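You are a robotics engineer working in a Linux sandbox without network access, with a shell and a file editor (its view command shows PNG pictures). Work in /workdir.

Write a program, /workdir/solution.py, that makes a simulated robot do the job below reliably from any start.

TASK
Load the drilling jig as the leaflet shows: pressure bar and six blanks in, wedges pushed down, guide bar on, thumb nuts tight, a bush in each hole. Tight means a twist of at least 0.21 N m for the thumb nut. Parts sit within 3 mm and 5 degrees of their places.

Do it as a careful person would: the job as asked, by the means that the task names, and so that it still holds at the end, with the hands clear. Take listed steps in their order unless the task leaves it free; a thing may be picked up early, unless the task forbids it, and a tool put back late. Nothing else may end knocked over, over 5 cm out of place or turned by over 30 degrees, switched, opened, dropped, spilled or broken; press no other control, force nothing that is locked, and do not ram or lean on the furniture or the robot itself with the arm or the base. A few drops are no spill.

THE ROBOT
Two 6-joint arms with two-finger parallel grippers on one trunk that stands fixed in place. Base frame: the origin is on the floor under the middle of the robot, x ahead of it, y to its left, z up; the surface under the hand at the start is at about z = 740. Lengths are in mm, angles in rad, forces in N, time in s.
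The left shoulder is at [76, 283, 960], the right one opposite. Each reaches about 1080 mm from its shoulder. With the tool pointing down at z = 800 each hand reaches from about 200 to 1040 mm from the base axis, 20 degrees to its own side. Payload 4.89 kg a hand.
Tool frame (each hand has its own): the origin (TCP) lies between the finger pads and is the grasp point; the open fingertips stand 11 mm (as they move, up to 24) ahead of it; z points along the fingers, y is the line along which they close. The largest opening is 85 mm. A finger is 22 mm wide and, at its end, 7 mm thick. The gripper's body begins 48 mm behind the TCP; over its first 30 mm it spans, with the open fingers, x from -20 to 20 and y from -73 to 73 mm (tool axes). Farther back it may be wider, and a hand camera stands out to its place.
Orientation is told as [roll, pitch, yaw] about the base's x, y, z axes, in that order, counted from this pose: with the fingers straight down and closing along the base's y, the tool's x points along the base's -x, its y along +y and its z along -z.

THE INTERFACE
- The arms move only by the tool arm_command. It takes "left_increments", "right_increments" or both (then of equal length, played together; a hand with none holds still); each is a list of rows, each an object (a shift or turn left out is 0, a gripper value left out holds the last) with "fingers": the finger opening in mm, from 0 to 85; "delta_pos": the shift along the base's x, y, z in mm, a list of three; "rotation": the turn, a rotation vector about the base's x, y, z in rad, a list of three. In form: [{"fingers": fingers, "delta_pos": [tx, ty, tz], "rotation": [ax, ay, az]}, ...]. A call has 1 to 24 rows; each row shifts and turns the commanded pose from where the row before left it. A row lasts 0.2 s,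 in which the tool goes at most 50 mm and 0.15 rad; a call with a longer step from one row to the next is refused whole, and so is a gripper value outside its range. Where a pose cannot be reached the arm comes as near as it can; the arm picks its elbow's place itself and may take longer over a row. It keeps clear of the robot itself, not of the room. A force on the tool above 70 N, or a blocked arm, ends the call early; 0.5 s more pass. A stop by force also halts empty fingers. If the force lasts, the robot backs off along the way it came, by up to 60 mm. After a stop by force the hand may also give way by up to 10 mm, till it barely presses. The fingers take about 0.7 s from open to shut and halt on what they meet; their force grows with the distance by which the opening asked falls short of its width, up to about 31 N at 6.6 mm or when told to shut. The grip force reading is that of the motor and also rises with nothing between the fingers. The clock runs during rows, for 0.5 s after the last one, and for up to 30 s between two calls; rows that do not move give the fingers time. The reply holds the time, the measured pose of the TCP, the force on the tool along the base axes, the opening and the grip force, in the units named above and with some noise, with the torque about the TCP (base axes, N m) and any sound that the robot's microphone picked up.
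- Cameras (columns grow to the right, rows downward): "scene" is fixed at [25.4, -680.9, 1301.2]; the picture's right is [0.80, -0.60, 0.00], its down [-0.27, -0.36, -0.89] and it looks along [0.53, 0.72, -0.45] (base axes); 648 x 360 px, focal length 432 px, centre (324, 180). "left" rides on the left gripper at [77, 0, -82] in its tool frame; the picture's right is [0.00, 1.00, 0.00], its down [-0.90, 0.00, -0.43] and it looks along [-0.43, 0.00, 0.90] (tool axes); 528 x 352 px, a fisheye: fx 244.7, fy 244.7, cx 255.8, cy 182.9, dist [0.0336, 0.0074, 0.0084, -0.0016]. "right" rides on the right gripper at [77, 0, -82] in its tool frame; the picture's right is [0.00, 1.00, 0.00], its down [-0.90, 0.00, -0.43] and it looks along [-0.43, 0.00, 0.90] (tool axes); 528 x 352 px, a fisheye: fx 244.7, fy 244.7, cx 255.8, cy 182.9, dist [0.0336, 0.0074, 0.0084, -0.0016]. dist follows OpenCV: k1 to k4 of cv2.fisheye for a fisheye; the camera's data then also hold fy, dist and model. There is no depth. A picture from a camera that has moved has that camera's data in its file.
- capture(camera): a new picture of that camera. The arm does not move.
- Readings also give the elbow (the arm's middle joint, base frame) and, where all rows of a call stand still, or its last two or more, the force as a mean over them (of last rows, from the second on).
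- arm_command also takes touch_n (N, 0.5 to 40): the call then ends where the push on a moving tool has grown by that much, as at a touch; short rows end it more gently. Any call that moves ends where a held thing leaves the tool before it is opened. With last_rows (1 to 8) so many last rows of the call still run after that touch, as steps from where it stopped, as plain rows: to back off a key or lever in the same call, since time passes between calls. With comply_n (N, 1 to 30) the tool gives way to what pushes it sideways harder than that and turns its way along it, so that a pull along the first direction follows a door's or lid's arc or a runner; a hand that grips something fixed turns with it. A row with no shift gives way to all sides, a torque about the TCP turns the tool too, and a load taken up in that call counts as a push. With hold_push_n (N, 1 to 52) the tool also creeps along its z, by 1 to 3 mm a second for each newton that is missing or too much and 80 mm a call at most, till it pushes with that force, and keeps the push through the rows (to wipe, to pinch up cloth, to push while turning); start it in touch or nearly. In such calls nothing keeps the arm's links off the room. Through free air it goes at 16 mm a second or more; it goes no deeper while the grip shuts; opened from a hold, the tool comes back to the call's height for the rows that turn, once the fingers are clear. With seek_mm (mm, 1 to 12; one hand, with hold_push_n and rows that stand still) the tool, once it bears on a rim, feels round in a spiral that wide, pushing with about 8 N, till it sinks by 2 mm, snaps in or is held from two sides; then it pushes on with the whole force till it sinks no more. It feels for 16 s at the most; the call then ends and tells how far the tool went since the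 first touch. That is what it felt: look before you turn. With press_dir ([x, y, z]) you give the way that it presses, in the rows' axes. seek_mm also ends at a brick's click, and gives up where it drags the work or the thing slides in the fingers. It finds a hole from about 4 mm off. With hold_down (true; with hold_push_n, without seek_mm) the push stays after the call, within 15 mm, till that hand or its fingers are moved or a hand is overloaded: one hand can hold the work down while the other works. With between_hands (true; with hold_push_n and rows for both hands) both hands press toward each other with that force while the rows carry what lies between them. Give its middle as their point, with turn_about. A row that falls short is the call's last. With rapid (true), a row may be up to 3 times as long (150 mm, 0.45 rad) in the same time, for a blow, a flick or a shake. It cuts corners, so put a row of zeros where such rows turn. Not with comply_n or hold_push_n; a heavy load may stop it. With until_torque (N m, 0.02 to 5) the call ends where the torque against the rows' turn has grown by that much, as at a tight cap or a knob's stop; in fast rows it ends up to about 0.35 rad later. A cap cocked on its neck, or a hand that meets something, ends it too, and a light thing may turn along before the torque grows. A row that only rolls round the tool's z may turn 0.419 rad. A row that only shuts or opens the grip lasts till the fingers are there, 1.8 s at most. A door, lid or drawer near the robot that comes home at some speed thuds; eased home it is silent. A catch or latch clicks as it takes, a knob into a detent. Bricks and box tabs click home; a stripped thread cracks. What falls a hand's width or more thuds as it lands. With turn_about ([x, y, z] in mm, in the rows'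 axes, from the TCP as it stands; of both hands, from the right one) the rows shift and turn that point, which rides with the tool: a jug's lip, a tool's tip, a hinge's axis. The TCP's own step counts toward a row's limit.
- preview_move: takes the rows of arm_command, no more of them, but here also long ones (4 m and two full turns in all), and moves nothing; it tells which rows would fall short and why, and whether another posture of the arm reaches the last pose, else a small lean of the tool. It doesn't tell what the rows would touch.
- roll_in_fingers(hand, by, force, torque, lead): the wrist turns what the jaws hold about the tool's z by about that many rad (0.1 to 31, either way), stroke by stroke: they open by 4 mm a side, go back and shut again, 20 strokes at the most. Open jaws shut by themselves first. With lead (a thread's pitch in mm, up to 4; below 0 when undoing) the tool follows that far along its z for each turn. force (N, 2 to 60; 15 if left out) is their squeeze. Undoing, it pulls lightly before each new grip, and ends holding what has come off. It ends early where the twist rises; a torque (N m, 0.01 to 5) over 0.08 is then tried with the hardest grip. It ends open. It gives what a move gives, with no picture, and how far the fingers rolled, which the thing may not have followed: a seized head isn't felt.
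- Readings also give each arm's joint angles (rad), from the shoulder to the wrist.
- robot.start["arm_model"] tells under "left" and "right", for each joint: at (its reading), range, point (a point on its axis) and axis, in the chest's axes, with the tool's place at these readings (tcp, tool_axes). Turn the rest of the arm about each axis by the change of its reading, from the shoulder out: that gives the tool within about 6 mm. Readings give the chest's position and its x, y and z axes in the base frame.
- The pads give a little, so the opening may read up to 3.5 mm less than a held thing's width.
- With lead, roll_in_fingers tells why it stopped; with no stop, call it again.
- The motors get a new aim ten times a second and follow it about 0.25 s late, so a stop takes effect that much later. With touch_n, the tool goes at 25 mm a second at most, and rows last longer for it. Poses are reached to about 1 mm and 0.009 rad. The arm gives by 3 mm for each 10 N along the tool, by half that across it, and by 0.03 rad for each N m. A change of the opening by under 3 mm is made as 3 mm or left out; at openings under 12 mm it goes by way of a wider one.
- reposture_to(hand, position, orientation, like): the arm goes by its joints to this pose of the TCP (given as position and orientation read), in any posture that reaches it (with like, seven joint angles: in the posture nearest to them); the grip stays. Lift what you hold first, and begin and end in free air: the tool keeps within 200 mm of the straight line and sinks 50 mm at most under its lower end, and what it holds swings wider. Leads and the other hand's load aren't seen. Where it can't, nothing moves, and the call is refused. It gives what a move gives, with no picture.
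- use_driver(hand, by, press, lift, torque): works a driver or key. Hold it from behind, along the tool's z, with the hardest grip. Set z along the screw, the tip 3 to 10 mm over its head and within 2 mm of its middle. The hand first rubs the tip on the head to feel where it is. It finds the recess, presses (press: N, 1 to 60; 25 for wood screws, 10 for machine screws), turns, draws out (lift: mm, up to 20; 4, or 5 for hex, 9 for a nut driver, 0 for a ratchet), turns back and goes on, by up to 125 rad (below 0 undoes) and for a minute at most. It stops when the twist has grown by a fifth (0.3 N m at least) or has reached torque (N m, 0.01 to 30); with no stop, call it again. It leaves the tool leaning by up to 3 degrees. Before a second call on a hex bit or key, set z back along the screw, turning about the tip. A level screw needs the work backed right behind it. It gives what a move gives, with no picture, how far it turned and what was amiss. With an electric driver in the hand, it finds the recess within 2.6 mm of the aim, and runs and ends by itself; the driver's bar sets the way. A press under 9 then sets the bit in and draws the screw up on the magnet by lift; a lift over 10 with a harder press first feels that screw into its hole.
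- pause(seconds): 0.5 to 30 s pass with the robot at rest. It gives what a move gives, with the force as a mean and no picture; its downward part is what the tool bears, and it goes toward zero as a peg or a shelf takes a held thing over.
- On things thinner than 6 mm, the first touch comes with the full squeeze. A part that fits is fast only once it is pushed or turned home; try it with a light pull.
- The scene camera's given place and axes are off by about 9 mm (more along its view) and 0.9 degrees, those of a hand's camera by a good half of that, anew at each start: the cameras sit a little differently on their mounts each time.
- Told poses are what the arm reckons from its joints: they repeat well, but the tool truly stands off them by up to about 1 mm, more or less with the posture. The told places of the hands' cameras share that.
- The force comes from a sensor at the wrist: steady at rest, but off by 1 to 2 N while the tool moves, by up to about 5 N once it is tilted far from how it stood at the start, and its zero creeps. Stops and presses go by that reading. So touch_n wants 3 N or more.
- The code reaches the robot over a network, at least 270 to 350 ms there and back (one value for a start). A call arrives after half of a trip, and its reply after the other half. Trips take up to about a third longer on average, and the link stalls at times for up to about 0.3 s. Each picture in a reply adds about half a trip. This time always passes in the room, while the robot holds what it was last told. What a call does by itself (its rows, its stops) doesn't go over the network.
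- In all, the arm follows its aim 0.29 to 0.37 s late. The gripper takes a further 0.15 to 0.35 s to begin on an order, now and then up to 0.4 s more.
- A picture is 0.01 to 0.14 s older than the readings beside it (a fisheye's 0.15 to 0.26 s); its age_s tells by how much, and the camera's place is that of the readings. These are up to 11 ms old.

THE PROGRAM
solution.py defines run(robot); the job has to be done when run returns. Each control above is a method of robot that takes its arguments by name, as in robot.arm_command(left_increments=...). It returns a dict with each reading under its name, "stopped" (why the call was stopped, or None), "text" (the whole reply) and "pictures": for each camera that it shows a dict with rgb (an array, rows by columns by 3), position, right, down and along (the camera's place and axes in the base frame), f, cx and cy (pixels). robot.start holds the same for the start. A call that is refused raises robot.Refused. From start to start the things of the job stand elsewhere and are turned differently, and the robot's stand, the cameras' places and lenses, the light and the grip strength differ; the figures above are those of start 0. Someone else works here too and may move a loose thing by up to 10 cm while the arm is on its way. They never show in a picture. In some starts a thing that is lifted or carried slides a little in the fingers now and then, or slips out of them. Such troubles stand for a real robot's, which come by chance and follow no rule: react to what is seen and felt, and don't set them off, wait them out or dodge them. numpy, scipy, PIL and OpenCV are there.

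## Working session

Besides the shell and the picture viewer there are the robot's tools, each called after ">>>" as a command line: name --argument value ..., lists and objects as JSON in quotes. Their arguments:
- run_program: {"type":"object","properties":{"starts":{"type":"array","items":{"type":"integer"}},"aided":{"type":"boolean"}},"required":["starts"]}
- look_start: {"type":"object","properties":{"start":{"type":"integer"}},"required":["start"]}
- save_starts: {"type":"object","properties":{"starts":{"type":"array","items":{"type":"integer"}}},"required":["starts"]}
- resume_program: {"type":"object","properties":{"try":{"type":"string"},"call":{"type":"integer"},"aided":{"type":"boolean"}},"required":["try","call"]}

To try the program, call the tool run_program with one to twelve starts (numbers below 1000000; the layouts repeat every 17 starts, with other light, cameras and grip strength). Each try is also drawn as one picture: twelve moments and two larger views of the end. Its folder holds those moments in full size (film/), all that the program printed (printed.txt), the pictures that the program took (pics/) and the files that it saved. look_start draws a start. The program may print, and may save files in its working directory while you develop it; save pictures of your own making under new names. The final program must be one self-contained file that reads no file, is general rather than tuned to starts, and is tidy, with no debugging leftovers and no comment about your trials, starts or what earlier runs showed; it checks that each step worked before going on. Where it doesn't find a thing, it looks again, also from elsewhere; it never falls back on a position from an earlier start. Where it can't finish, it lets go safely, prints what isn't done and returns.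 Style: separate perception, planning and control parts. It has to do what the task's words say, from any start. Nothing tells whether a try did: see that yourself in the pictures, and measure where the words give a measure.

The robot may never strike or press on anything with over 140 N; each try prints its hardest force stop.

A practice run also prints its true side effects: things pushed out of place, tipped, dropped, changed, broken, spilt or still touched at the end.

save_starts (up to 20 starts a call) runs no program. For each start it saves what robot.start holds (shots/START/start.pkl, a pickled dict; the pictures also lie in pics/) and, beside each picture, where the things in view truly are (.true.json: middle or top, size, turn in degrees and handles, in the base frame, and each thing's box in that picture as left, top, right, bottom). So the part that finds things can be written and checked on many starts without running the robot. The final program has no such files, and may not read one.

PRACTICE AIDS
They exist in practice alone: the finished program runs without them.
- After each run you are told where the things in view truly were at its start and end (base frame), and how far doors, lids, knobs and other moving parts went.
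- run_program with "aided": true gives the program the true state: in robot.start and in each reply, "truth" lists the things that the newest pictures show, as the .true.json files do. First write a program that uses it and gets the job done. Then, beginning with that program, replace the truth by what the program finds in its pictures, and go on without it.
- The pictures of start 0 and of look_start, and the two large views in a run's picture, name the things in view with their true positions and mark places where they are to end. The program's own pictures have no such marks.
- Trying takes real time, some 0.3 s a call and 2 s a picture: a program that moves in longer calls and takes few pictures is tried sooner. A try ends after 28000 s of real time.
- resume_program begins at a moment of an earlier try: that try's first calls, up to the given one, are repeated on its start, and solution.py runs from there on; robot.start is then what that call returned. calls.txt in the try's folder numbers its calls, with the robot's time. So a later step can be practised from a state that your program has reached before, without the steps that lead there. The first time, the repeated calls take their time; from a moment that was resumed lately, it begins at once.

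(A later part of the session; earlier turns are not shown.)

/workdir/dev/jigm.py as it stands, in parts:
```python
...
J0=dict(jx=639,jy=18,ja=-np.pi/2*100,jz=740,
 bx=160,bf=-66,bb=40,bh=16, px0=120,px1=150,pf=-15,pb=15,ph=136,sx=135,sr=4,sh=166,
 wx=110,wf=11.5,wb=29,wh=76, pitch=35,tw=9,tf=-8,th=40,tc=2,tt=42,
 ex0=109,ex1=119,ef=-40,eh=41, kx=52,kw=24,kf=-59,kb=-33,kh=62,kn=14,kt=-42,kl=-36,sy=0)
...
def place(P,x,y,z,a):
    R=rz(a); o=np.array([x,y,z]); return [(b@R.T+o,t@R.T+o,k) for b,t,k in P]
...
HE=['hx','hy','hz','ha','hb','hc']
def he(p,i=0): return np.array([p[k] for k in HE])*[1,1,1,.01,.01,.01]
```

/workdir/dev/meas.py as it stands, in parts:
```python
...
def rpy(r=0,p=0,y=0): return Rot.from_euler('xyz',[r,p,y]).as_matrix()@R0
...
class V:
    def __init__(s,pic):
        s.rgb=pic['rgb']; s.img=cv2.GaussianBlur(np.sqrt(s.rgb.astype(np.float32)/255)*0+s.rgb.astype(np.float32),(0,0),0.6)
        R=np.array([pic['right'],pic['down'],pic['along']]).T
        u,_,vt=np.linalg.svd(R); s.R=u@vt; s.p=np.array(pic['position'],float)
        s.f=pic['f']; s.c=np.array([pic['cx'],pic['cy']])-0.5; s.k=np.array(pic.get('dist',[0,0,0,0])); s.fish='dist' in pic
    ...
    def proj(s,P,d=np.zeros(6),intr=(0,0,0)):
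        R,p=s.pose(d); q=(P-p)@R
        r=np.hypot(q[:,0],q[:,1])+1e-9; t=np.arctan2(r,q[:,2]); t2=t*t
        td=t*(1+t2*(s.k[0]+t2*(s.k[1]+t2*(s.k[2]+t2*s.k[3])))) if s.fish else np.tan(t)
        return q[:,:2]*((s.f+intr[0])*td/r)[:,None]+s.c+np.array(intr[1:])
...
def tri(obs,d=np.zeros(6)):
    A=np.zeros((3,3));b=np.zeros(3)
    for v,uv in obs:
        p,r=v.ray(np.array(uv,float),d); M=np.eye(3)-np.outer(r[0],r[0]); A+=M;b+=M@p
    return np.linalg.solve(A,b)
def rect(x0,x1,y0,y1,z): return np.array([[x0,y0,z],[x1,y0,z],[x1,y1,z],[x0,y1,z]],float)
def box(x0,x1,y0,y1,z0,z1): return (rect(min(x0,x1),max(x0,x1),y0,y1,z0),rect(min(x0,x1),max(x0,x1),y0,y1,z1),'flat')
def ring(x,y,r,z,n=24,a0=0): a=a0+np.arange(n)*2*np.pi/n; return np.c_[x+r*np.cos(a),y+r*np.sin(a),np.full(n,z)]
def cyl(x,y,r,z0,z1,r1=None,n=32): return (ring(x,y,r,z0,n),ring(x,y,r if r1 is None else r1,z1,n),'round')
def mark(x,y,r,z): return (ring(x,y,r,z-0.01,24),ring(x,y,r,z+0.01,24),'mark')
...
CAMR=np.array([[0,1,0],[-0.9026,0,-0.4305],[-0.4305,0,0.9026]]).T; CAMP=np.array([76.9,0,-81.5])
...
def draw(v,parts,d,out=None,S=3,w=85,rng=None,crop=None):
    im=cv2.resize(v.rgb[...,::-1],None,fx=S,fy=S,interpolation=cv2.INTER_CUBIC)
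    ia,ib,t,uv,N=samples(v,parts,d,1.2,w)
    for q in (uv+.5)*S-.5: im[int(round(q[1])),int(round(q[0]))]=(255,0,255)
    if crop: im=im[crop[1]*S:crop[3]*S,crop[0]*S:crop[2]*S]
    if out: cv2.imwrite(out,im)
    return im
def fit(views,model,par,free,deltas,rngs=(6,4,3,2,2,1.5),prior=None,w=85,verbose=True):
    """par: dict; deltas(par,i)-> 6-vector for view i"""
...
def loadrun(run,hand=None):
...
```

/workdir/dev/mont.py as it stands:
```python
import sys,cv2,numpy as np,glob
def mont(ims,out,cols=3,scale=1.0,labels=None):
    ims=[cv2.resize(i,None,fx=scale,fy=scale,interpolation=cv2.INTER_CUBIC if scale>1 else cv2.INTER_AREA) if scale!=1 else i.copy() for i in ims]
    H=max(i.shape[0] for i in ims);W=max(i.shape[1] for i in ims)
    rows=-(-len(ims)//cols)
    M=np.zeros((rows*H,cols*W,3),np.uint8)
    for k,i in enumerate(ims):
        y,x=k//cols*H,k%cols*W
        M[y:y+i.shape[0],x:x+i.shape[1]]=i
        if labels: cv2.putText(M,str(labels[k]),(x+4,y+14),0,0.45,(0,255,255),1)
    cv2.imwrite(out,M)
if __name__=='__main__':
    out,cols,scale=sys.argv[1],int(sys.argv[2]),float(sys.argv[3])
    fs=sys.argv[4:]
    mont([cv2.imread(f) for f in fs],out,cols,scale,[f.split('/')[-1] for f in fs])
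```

View /workdir/v/a.png

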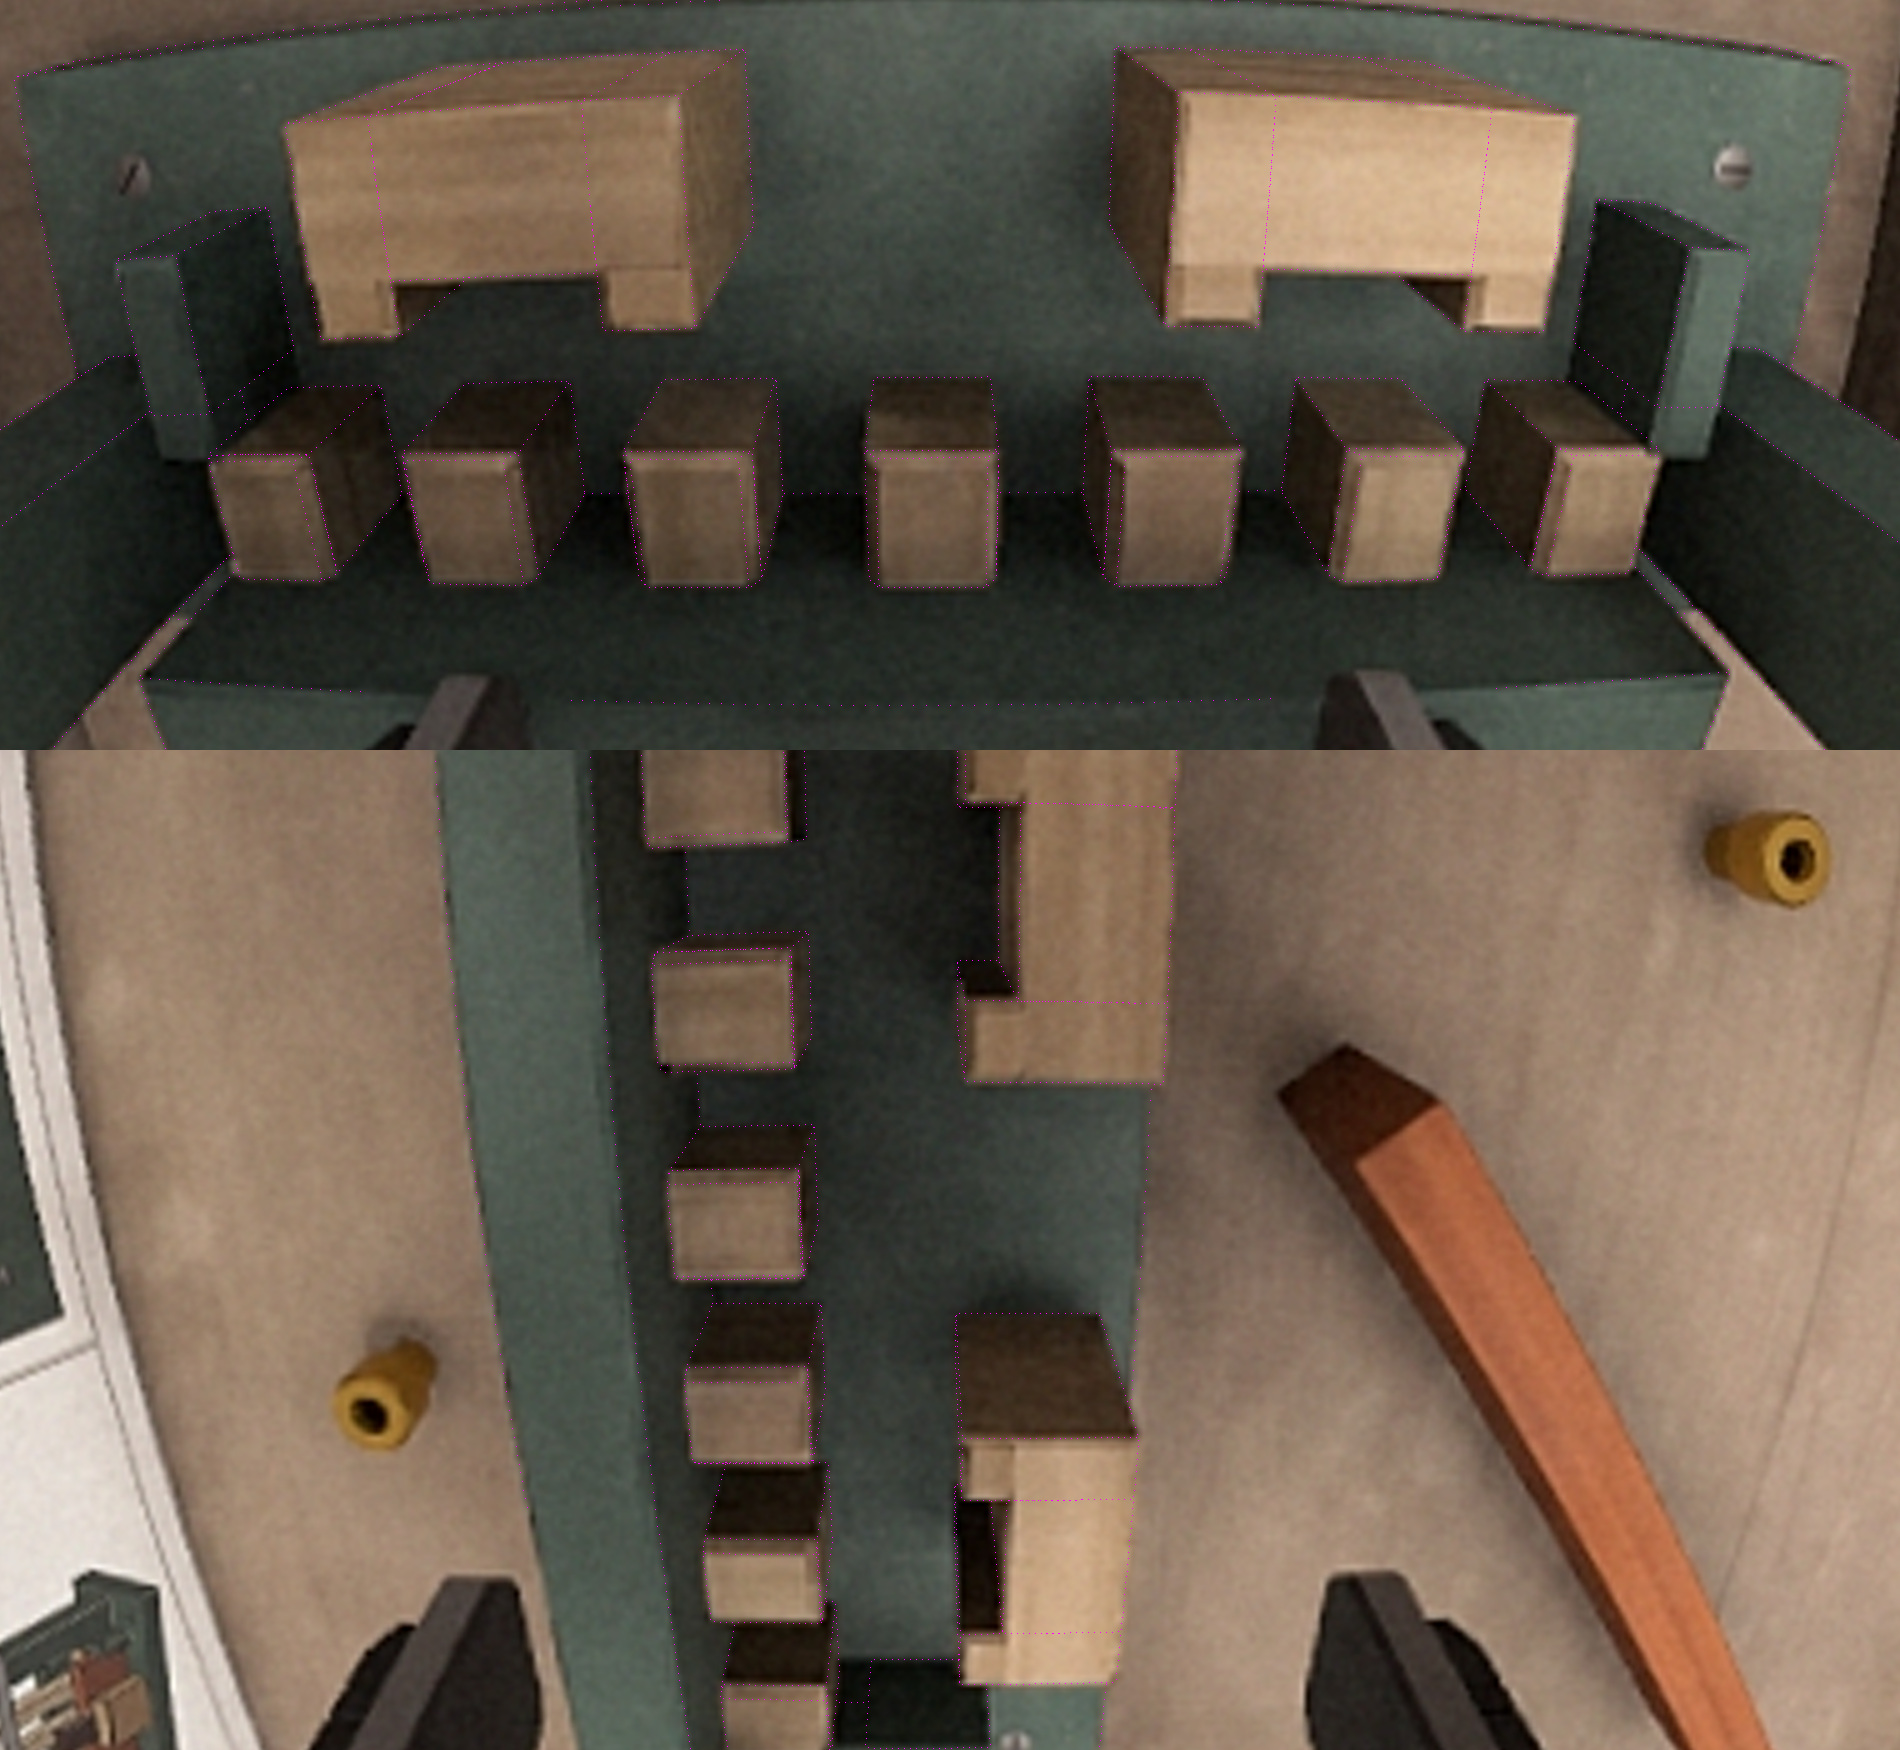

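```bash
cd /workdir/dev; sed -i 's|s.img=cv2.GaussianBlur(np.sqrt(s.rgb.astype(np.float32)/255)\*0+s.rgb.astype(np.float32),(0,0),0.6)|s.img=cv2.GaussianBlur((s.rgb.astype(np.float32)/255)**2.2*255,(0,0),0.6)|' meas.py; cat > t5.py <<'E'
from jigm import *
v3=loadrun('003_start0','right'); v4=loadrun('004_start0')
P=pickle.load(open('p2.pkl','rb')); P={k:v for k,v in P.items() if k in J0 or k in HE}
H={k:P[k] for k in HE}
R=lambda *n:[v4[f'{a:03d}_right'] for a in n]; L=lambda *n:[v4[f'{a:03d}_left'] for a in n]
def show(p,free): print('; '.join(f'{k} {p[k]:.2f}' for k in free),'mad',round(p['_mad'],3))
def go(vs,model,p,rngs=(4,3,2,1.5,1.5,1.5),Hh=H,fixed=()):
    free=[k for k in p if k not in fixed]; p={**p,**Hh}; p=fit(vs,model,p,free,he,rngs=rngs,verbose=False); show(p,free); return p
tiles=[]
def tile(v,parts,p,c,r=35,S=6):
    u=v.proj(np.array([c],float),he(p))[0].astype(int); u=np.clip(u,r,[528-r,352-r]); tiles.append(cv2.resize(draw(v,parts,he(p),S=S,crop=(u[0]-r,u[1]-r,u[0]+r,u[1]+r)),(420,420)))
def bush(p): return place([cyl(0,0,p['rs'],0,p['hs']),cyl(0,0,p['rh'],p['hs'],p['hc_']),cyl(0,0,p['rh'],p['hc_'],p['H'],p['rt']),mark(0,0,p['ri'],p['H']+.2)],p['x'],p['y'],740,0)
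vs=R(86,90,94,97,101,104,111)
p=go(vs,bush,dict(x=489,y=-317,rs=6,hs=14,rh=9,hc_=25,H=26,rt=8,ri=4))
for v in vs[:4]: tile(v,bush(p),p,[p['x'],p['y'],755],25,8)
def nut(p): return place([cyl(0,0,p['rs'],0,p['hs']),(ring(0,0,p['rh'],p['hs'],8),ring(0,0,p['rh'],p['H'],8),'flat'),mark(0,0,p['ri'],p['H']+.2)],p['x'],p['y'],740,p['a']/10)
vs=R(104,108,111,115,118,122)
c=tri([(vs[0],(295/1.25,235/1.25)),(vs[2],(348/1.25,244/1.25)),(vs[3],(304/1.25,187/1.25))],he(H)); print(c)
p=go(vs,nut,dict(x=c[0],y=c[1],a=0,rs=10,hs=8,rh=17,H=20,ri=4))
for v in vs[:4]: tile(v,nut(p),p,[p['x'],p['y'],752],40,6)
def guide(p): return place([box(-p['l'],p['l'],-p['w'],p['w'],0,p['H'])]+[mark(s*p['sx'],0,p['rs'],p['H']+.2) for s in(-1,1)]+[mark((i-2.5)*p['pitch'],0,p['rb'],p['H']+.2) for i in range(6)],p['x'],p['y'],740,p['a']/100)
vs=R(94,97,101,115,118,122,125,129)
p=go(vs,guide,dict(x=622,y=-196,a=-7,l=152,w=15,H=16,sx=135,rs=4.5,pitch=34,rb=6))
tile(vs[0],guide(p),p,[495,-187,756],50,5);tile(vs[5],guide(p),p,[570,-192,756],50,5)
def board(p): return place([box(-p['l'],p['l'],-p['w'],p['w'],0,p['H'])]+[mark(i*p['px'],j*p['py'],p['rb'],p['H']+.2) for i in(-1,0,1) for j in(-1,1)],p['x'],p['y'],740,p['a']/100)
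vs=R(101,104,115,122,125,129)
c=[tri([(vs[2],((a-660)/1.25,b/1.25)),(vs[3],(c_/1.25,(d-440)/1.25))],he(H)) for a,b,c_,d in((1085,218,180,617),(1146,218,263,614),(1075,277,194,692))];print(c)
p=go(vs,board,dict(x=c[2][0],y=(c[0][1]+c[1][1])/2,a=0,l=70,w=42,H=c[0][2]-740,px=50,py=25,rb=6.5))
tile(vs[3],board(p),p,[p['x'],p['y'],756],90,3)
def bar(p): return place([box(-p['l'],p['l'],-p['w'],p['w'],0,p['H'])],p['x'],p['y'],740,p['a']/100)
vs=R(149,153,156,160,163,146)+[v3['043_right'],v3['050_right']]
p=go(vs,bar,dict(x=468,y=87,a=225,l=107.5,w=9,H=50))
tile(vs[1],bar(p),p,[530,10,770],60,4)
vs=L(166,170,173,177,180,183,187,190,194,197,202)
q=fit(vs,jig,{**P,**{k:0 for k in HE}},HE,he,rngs=(10,8,6,4,3,2,1.5,1.5),verbose=False); show(q,HE); HL={k:q[k] for k in HE}
def rack(p):
    o=[box(-p['w'],p['w'],-p['l'],p['l'],0,p['H'])]
    for i in range(4):
        for j in(-1,1):
            x,y=j*p['px'],(i-1.5)*p['py']
            if j==1 and i<2: o+=[(rect(x-p['ww'],x+p['ww'],y+p['f0'],y+p['b0'],6),rect(x-p['ww'],x+p['ww'],y+p['f1'],y+p['b1'],p['wh']),'flat')]
            else: o+=[box(x-p['bw'],x+p['bw'],y-p['bd'],y+p['bd'],6,p['bh'])]
    return place(o,p['x'],p['y'],740,p['a']/100)
p=go(vs,rack,dict(x=547,y=259,a=-153.3,w=50,l=96,H=30,px=28,py=48,ww=12.5,f0=0,b0=8,f1=-8,b1=8,wh=86,bw=7.5,bd=11.5,bh=126),Hh=HL,rngs=(5,4,3,2,2,1.5,1.5))
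cv2.imwrite('../v/b.png',np.hstack([draw(vs[6],rack(p),he(p),S=4,crop=(60,80,340,290)),draw(vs[3],rack(p),he(p),S=4,crop=(200,60,400,270))]))
pickle.dump((P,H,HL),open('p3.pkl','wb'))
from mont import mont
mont(tiles,'../v/a.png',4)
E
python3 t5.py
```

```text
x 488.90; y -317.24; rs 5.76; hs 13.63; rh 8.32; hc_ 24.42; H 25.89; rt 7.96; ri 4.25 mad 0.252
[ 579.828 -395.134  758.943]
x 579.58; y -395.54; a 0.24; rs 9.34; hs 7.51; rh 16.10; H 20.12; ri 4.40 mad 0.1
x 621.86; y -196.15; a -6.83; l 152.13; w 14.95; H 16.02; sx 135.13; rs 4.42; pitch 34.03; rb 6.25 mad 0.172
[array([ 602.816, -310.817,  757.934]), array([ 603.012, -260.772,  757.353]), array([ 653.116, -310.973,  757.474])]
x 653.00; y -285.80; a -0.18; l 68.01; w 41.81; H 17.91; px 49.97; py 24.97; rb 6.84 mad 0.151
x 467.61; y 86.16; a 225.07; l 107.34; w 8.55; H 49.68 mad 0.195
hx -3.71; hy -2.80; hz -2.84; ha 0.16; hb 0.51; hc -0.14 mad 0.191
x 547.55; y 258.18; a -153.53; w 52.03; l 98.21; H 31.17; px 28.09; py 48.12; ww 12.52; f0 -3.91; b0 3.50; f1 -7.85; b1 8.04; wh 85.39; bw 7.34; bd 11.42; bh 125.32 mad 0.187
```

View /workdir/v/a.png

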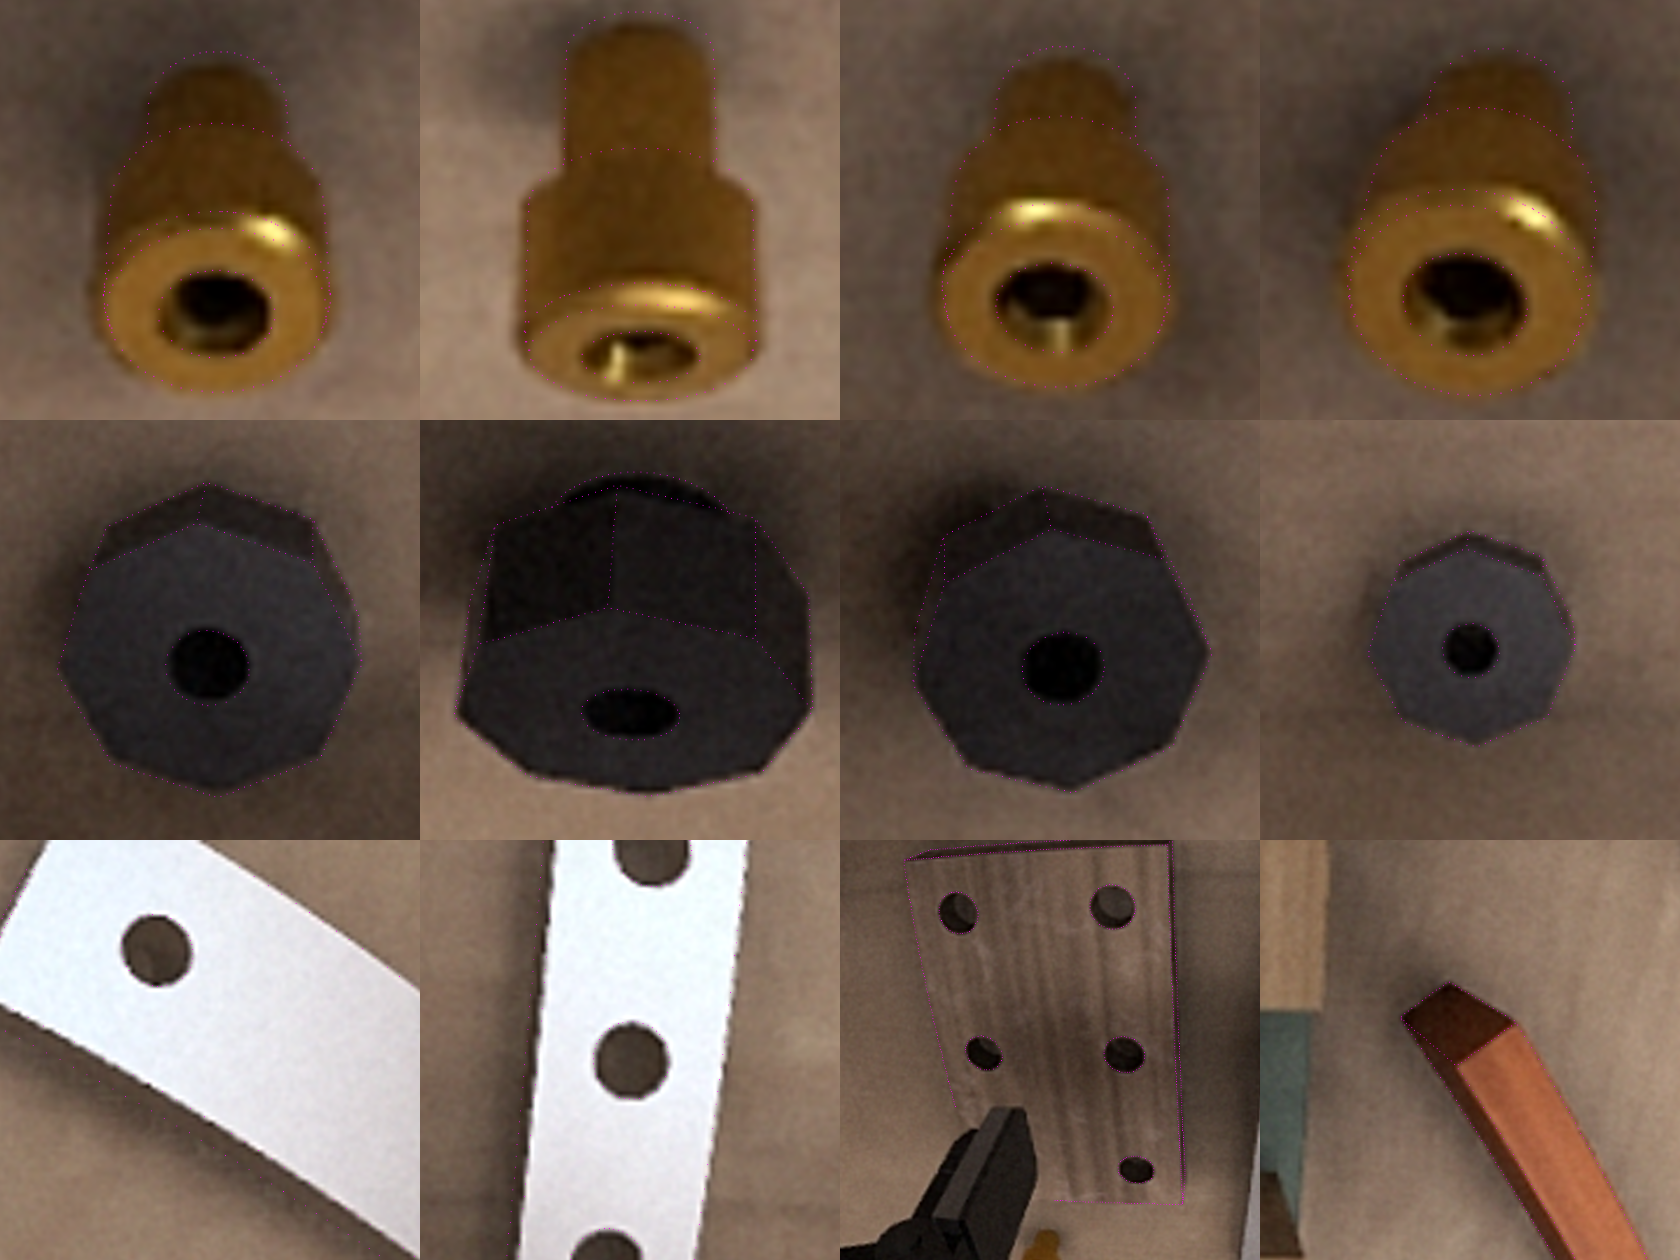

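View /workdir/v/b.png

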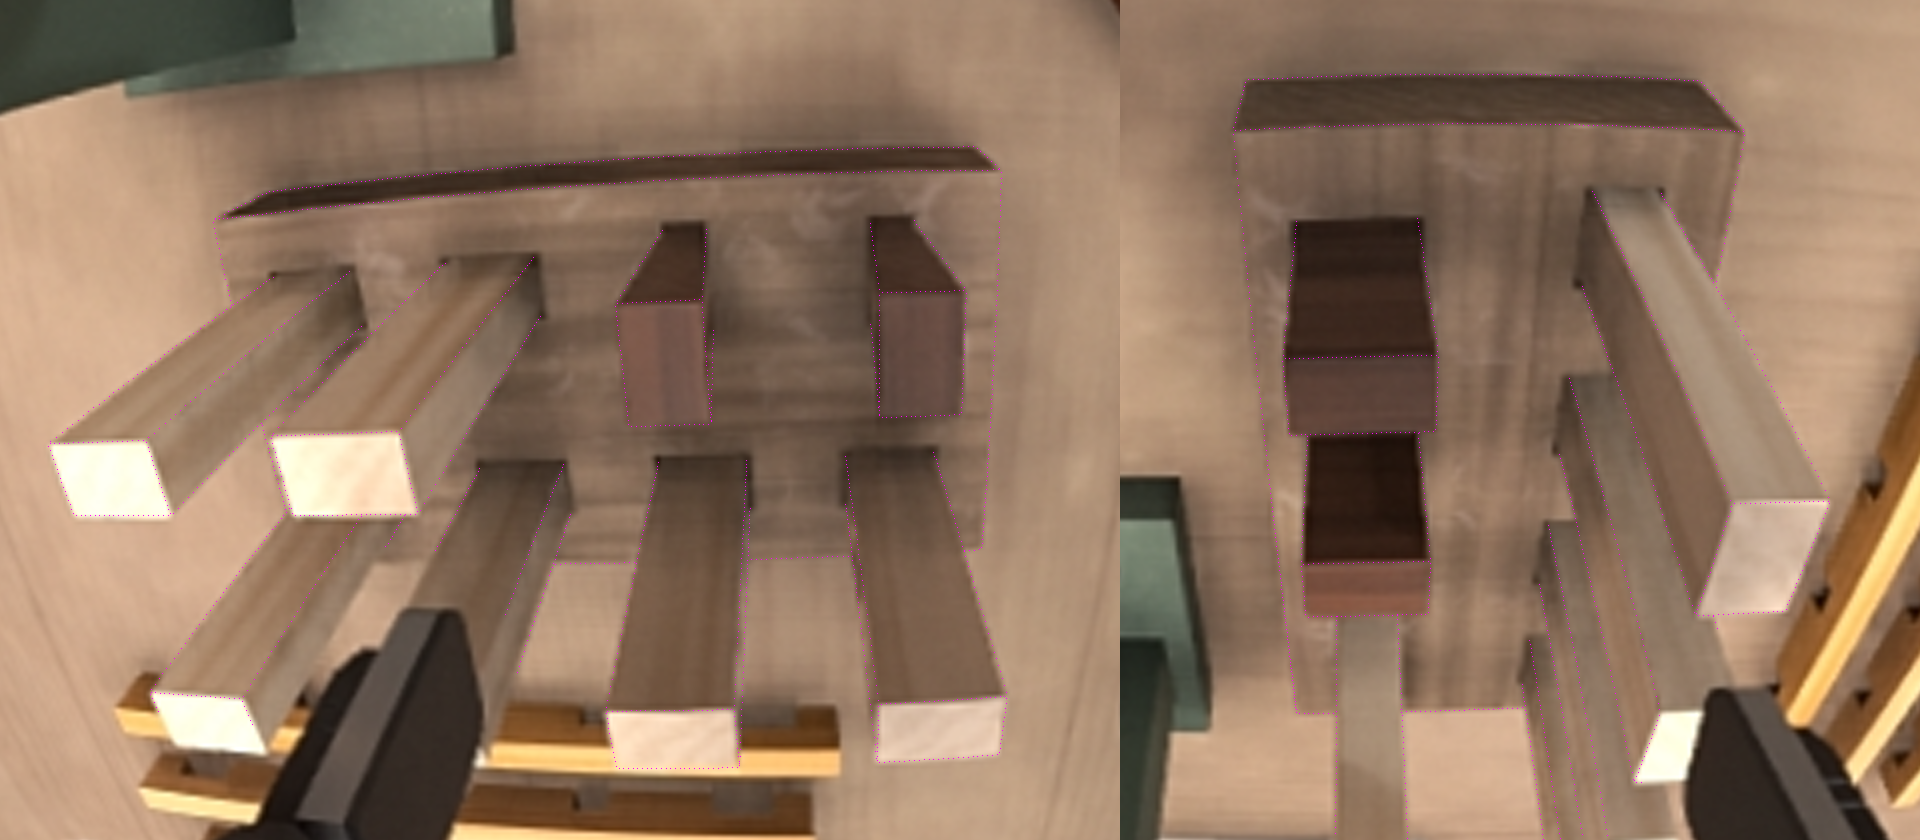

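```bash
cd /workdir/dev; cat > t6.py <<'E'
from jigm import *
P,H,HL=pickle.load(open('p3.pkl','rb'))
L=pickle.load(open('../runs/004_start0/log.pkl','rb'))
for hand,HH,idx in(('right',H,[13,14,15,16,17,18,19,20,21,22,23,24,25,26,27]),('left',HL,range(28,39))):
    A=[];B=[]
    for i in idx:
        l=L[i]; assert l['hand']==hand,(i,l['hand'])
        a=V(l['reply']['pictures'][hand]); b=V(l['reply']['pictures'][hand]); s=l['state']
        Rt=rpy(*s[hand+'_orientation']); pt=np.array(s[hand+'_position'])
        b.R=Rt@CAMR; b.p=pt+Rt@CAMP; A.append(a);B.append(b)
        print(Rt.T@(a.p-b.p),1000*Rot.from_matrix(Rt.T@a.R@b.R.T@Rt).as_rotvec(), s[hand+'_position'],s[hand+'_orientation'])
    for vs in(A,B):
        fr=HE+['jx','jy','jz','ja']
        q=fit(vs,jig,{**P,**HH},fr,he,rngs=(2,1.5,1.5),verbose=False); print([round(float(q[k]),2) for k in fr],q['_mad'])
E
python3 t6.py; cd ..; python3 - <<'E'
import cv2,numpy as np
P='runs/004_start0/pics/'
ims=[cv2.resize((255*(cv2.imread(P+f)[200:352,110:400]/255.)**0.55).astype(np.uint8),None,fx=3.3,fy=3.3,interpolation=cv2.INTER_CUBIC) for f in['058_right.png','075_right.png','079_right.png','082_right.png']]
cv2.imwrite('v/a.png',np.vstack([np.hstack(ims[:2]),np.hstack(ims[2:])]))
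E
```

```text
[-0.162 -0.306  0.347] [ 2.945 -0.546  1.38 ] [600.3, -384.9, 859.6] [-0.005, -0.002, 0.0]
[-0.1   -0.494  0.397] [3.078 0.534 1.296] [559.3, -215.0, 829.9] [0.005, 0.0, 0.0]
[-0.39  -0.345 -0.218] [2.134 0.1   1.002] [640.5, -229.8, 829.8] [-0.003, 0.005, 0.0]
[ 0.093 -0.4   -0.186] [ 3.102 -0.279  0.744] [729.9, -230.2, 849.9] [0.0, -0.005, 0.0]
[-0.173  0.037  0.006] [ 2.588 -0.822  0.837] [729.8, -230.3, 940.1] [-0.002, 0.004, 0.0]
[ 0.118 -0.374 -0.079] [ 3.54  -1.552  1.322] [640.1, -32.6, 939.8] [0.004, -0.001, 0.0]
[-0.081 -0.474  0.021] [ 3.916 -1.371  1.135] [639.6, -32.7, 850.1] [0.004, -0.001, 0.0]
[-0.037  0.455 -0.148] [3.406 0.865 0.932] [640.6, 18.6, 850.3] [-0.003, 0.002, 0.0]
[-0.042 -0.308 -0.019] [ 1.966 -0.605  0.974] [639.4, 19.1, 839.5] [-0.005, 0.25, 0.0]
[ 0.04  -0.247  0.057] [ 1.605 -0.081  1.452] [640.3, 18.9, 950.2] [0.003, 0.251, 0.002]
[0.432 0.152 0.057] [1.606 3.021 1.828] [620.0, 19.6, 950.2] [0.004, -0.007, 1.566]
[ 0.263 -0.17   0.054] [ 0.906  2.073 -0.712] [609.6, 39.6, 880.0] [-0.002, 0.002, 1.572]
[ 0.263 -0.17   0.054] [ 0.53   2.073 -0.475] [610.2, 40.1, 950.4] [-0.002, 0.002, 1.572]
[ 0.1   -0.174 -0.001] [ 3.606 -0.18   0.856] [599.2, 0.7, 998.9] [0.004, 0.0, 0.0]
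[-0.3   -0.074 -0.001] [ 3.468 -0.225  0.924] [499.7, -100.3, 1000.2] [0.004, 0.0, 0.0]
[0.7, -0.04, -9.87, 0.2, 0.04, 0.6, 638.46, 19.26, 740.51, -157.05] 0.19665171966229628
[1.34, -0.03, -10.01, 0.23, -0.31, 0.64, 638.28, 19.92, 740.67, -157.15] 0.21691178537484765
[0.  0.1 0. ] [ 2.962 -0.447  0.87 ] [550.2, 260.3, 999.8] [0.0, 0.0, 0.0]
[ 0.   0.1 -0.1] [ 3.104 -0.357  1.175] [550.1, 259.8, 920.3] [0.0, 0.0, 0.0]
[-0.1  0.1 -0.2] [2.89  0.09  0.865] [479.8, 240.3, 900.5] [0.0, 0.0, 0.0]
[-0.074  0.019  0.268] [ 2.661 -0.817  0.741] [480.1, 227.9, 899.8] [-0.001, -0.3, 0.0]
[ 0.137  0.137 -0.055] [2.759 0.883 1.01 ] [499.5, 227.5, 909.6] [-0.002, -0.002, 0.0]
[-0.136 -0.239 -0.202] [1.524 2.513 0.454] [500.9, 228.6, 909.5] [0.004, 0.0, 1.0]
[ 0.062 -0.142 -0.147] [0.328 1.744 0.315] [499.8, 240.4, 910.4] [0.004, 0.002, 1.566]
[-0.072 -0.29   0.107] [ 1.21  -0.132  0.631] [499.7, 240.3, 910.6] [-0.004, 0.004, 0.007]
[-0.121  0.196  0.099] [-0.181 -2.47   1.564] [499.6, 240.1, 909.3] [-0.002, 0.0, -1.204]
[0.232 0.137 0.058] [ 2.974 -0.647  0.445] [499.5, 239.8, 1000.0] [0.004, -0.007, -0.005]
[-0.052 -0.09  -0.17 ] [-1.238 -1.341  0.555] [499.7, 239.8, 1000.3] [-0.002, 0.003, -1.562]
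[-3.28, -2.94, -3.03, 0.09, 0.26, 0.3, 637.27, 18.44, 740.21, -157.55] 0.18743373575835875
[-3.55, -2.81, -3.36, 0.09, 0.35, 0.0, 638.02, 19.37, 740.06, -157.21] 0.18114410719571344
```

View /workdir/v/a.png

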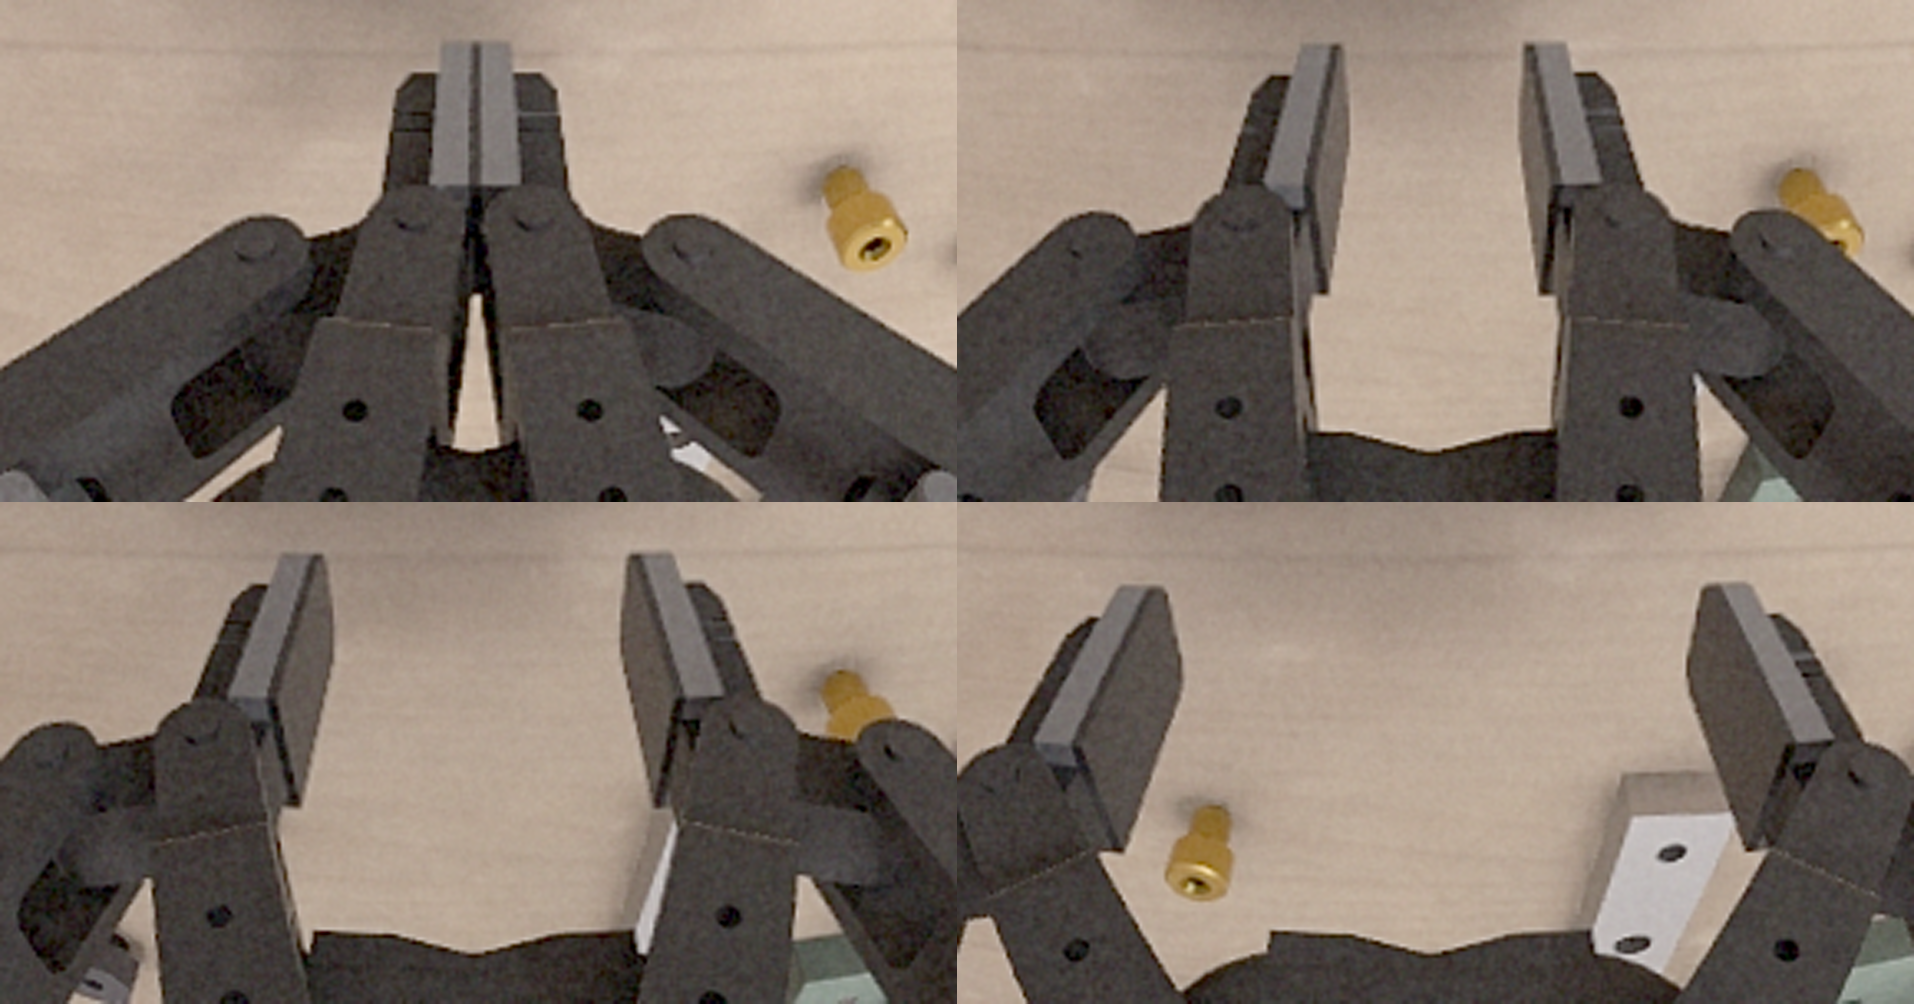

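```bash
cd /workdir/dev; cat > base1.py <<'E'
import numpy as np, pickle, time, cv2
from scipy.spatial.transform import Rotation as Rot
np.set_printoptions(precision=2,suppress=True,linewidth=200)
R0=np.diag([-1.,1.,-1.])
def rpy(r=0,p=0,y=0): return Rot.from_euler('xyz',[r,p,y]).as_matrix()@R0
def rz(a): c,s=np.cos(a),np.sin(a); return np.array([[c,-s,0],[s,c,0],[0,0,1.]])
def tip(w): y=37-(42.7-w/2); return 11+np.sqrt(57.49**2-y*y)-44
LOG=[]
class Arm:
    def __init__(s,robot,h):
        s.r=robot;s.h=h;s.n=0
        s.take(robot.start if h+'_position' in robot.start else robot.pause(seconds=.5)); s.sync()
    def take(s,r):
        h=s.h;s.last=r;s.p=np.array(r[h+'_position'],float);s.R=rpy(*r[h+'_orientation']);s.F=np.array(r[h+'_ft_force']);s.w=r[h+'_grip_width'];return r
    def sync(s): s.ap=s.p.copy();s.aR=s.R.copy()
    def show(s,t=''):
        r=s.last;h=s.h
        print(f'{r["time"]:.0f}s',h,t,'p',s.p,'err',s.p-s.ap,'o',r[h+'_orientation'],'F',r[h+'_ft_force'],'T',r[h+'_torque'],'w',s.w,r[h+'_gripper_force'],r['stopped'] or '',[l for l in r['text'].split('\n') if not l.startswith(('left','right','time','chest','stopped'))])
    def rows(s,rows,tag='',**kw):
        r=s.take(s.r.arm_command(**{s.h+'_increments':rows},**kw))
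        for w in rows:
            s.ap=s.ap+w.get('delta_pos',[0,0,0]); s.aR=Rot.from_rotvec(w.get('rotation',[0,0,0])).as_matrix()@s.aR
        if r['stopped'] or 'hold_push_n' in kw:
            if 'touch_n' in kw: s.ap[2]=s.p[2]
            else: s.sync()
        s.show(tag); return r
    def move(s,p,R=None,f=None,step=45,turn=0.14,still=2,tag='',**kw):
        R=s.aR if R is None else R
        d=np.array(p,float)-s.ap; w=Rot.from_matrix(R@s.aR.T).as_rotvec()
        n=max(1,int(np.ceil(max(np.linalg.norm(d)/step,np.linalg.norm(w)/turn))))
        rows=[{'delta_pos':(d/n).tolist(),'rotation':(w/n).tolist()} for _ in range(n)]+[{'delta_pos':[0,0,0]} for _ in range(still)]
        if f is not None: rows[0]['fingers']=f
        for i in range(0,len(rows),24):
            r=s.rows(rows[i:i+24],tag,**kw)
            if r['stopped']: break
        return r
    def by(s,d,**kw): return s.move(s.ap+d,**kw)
    def grip(s,f): return s.rows([{'fingers':f}],f'grip {f}')
    def shot(s,names=(),cam=None):
        r=s.r.capture(camera=cam or s.h); LOG.append(dict(hand=s.h,state={k:v for k,v in s.last.items() if k!='pictures'},reply=r))
        for t in r.get('truth',[]):
            if t['name'] in names and np.linalg.norm(np.array(t['centre'])[:2]-s.p[:2])<170: print('      truth',t['name'],t['centre'],t['yaw'],t['tilt'],t['foot_top_z'])
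        return r
def save(): pickle.dump(LOG,open('log.pkl','wb'))
JO=np.array([638.2,19.3,740]);JA=-np.pi/2
def J(x,y,z): return JO+rz(JA)@[x,y,z]
E
cat > ex3.py <<'E'
def run(robot):
    R=Arm(robot,'right');L=Arm(robot,'left')
    a=np.radians(-51)
    R.move([467.7,86.4,900],rpy(0,0,a),f=36); R.move([467.7,86.4,798.4],step=25); R.shot(['pressure bar']); R.grip(0)
    R.by([0,0,150],step=25); R.shot(['pressure bar'])
    R.move(J(0,-22.5,200),rpy(0,0,JA)); R.move(J(0,-22.5,135),step=20); R.shot(['pressure bar'])
    R.move(J(0,-22.5,72),step=5,touch_n=6,still=0,tag='down'); R.shot(['pressure bar'])
    R.grip(26); R.by([0,0,150]); R.shot(['pressure bar'])
    R.move([500,-300,1000],rpy())
    RO=np.array([547.3,258.6,740]);RA=np.radians(-87.96)
    def K(x,y,z): return RO+rz(RA)@[x,y,z]
    spots=[(-28,-72),(-28,-24),(-28,24),(-28,72),(28,72),(28,24)]
    for i,(x,y) in enumerate(spots):
        L.move(K(x,y,200),rpy(0,0,RA+np.pi/2),f=30); L.move(K(x,y,126-17+24.4),step=25); 
        if i<2: L.shot()
        L.grip(0); L.by([0,0,30],step=10,still=0); L.by([0,0,150]); 
        if i<2: L.shot(['slat blank'])
        u=(2.5-i)*34
        L.move(J(u,-0.8,310),rpy()); L.move(J(u,-0.8,86+127.4),step=25); L.shot()
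        L.move(J(u,-0.8,15+127.4),step=5,touch_n=6,still=0,tag='down')
        L.grip(19.5); L.by([0,0,80],step=20); L.shot(['slat blank','pressure bar'])
    for u,y in ((51,-72),(-51,-24)):
        L.move(K(28,y,220),rpy(0,0,RA+np.pi/2),f=40); L.move(K(28,y,86-16+24),step=25); L.shot()
        L.grip(0); L.by([0,0,30],step=10,still=0); L.by([0,0,150]); L.shot(['clamping wedge'])
        L.move(J(u,-36.3,270),rpy()); L.move(J(u,-36.3,76+88),step=25); L.shot()
        L.move(J(u,-36.3,20+88),step=4,touch_n=8,still=0,tag='down'); L.shot(['clamping wedge','pressure bar'])
        L.grip(33); L.by([0,0,80],step=20); L.shot(['clamping wedge','pressure bar'])
    save()
E
cat base1.py ex3.py > ../solution.py
```

```text
(no output)
```

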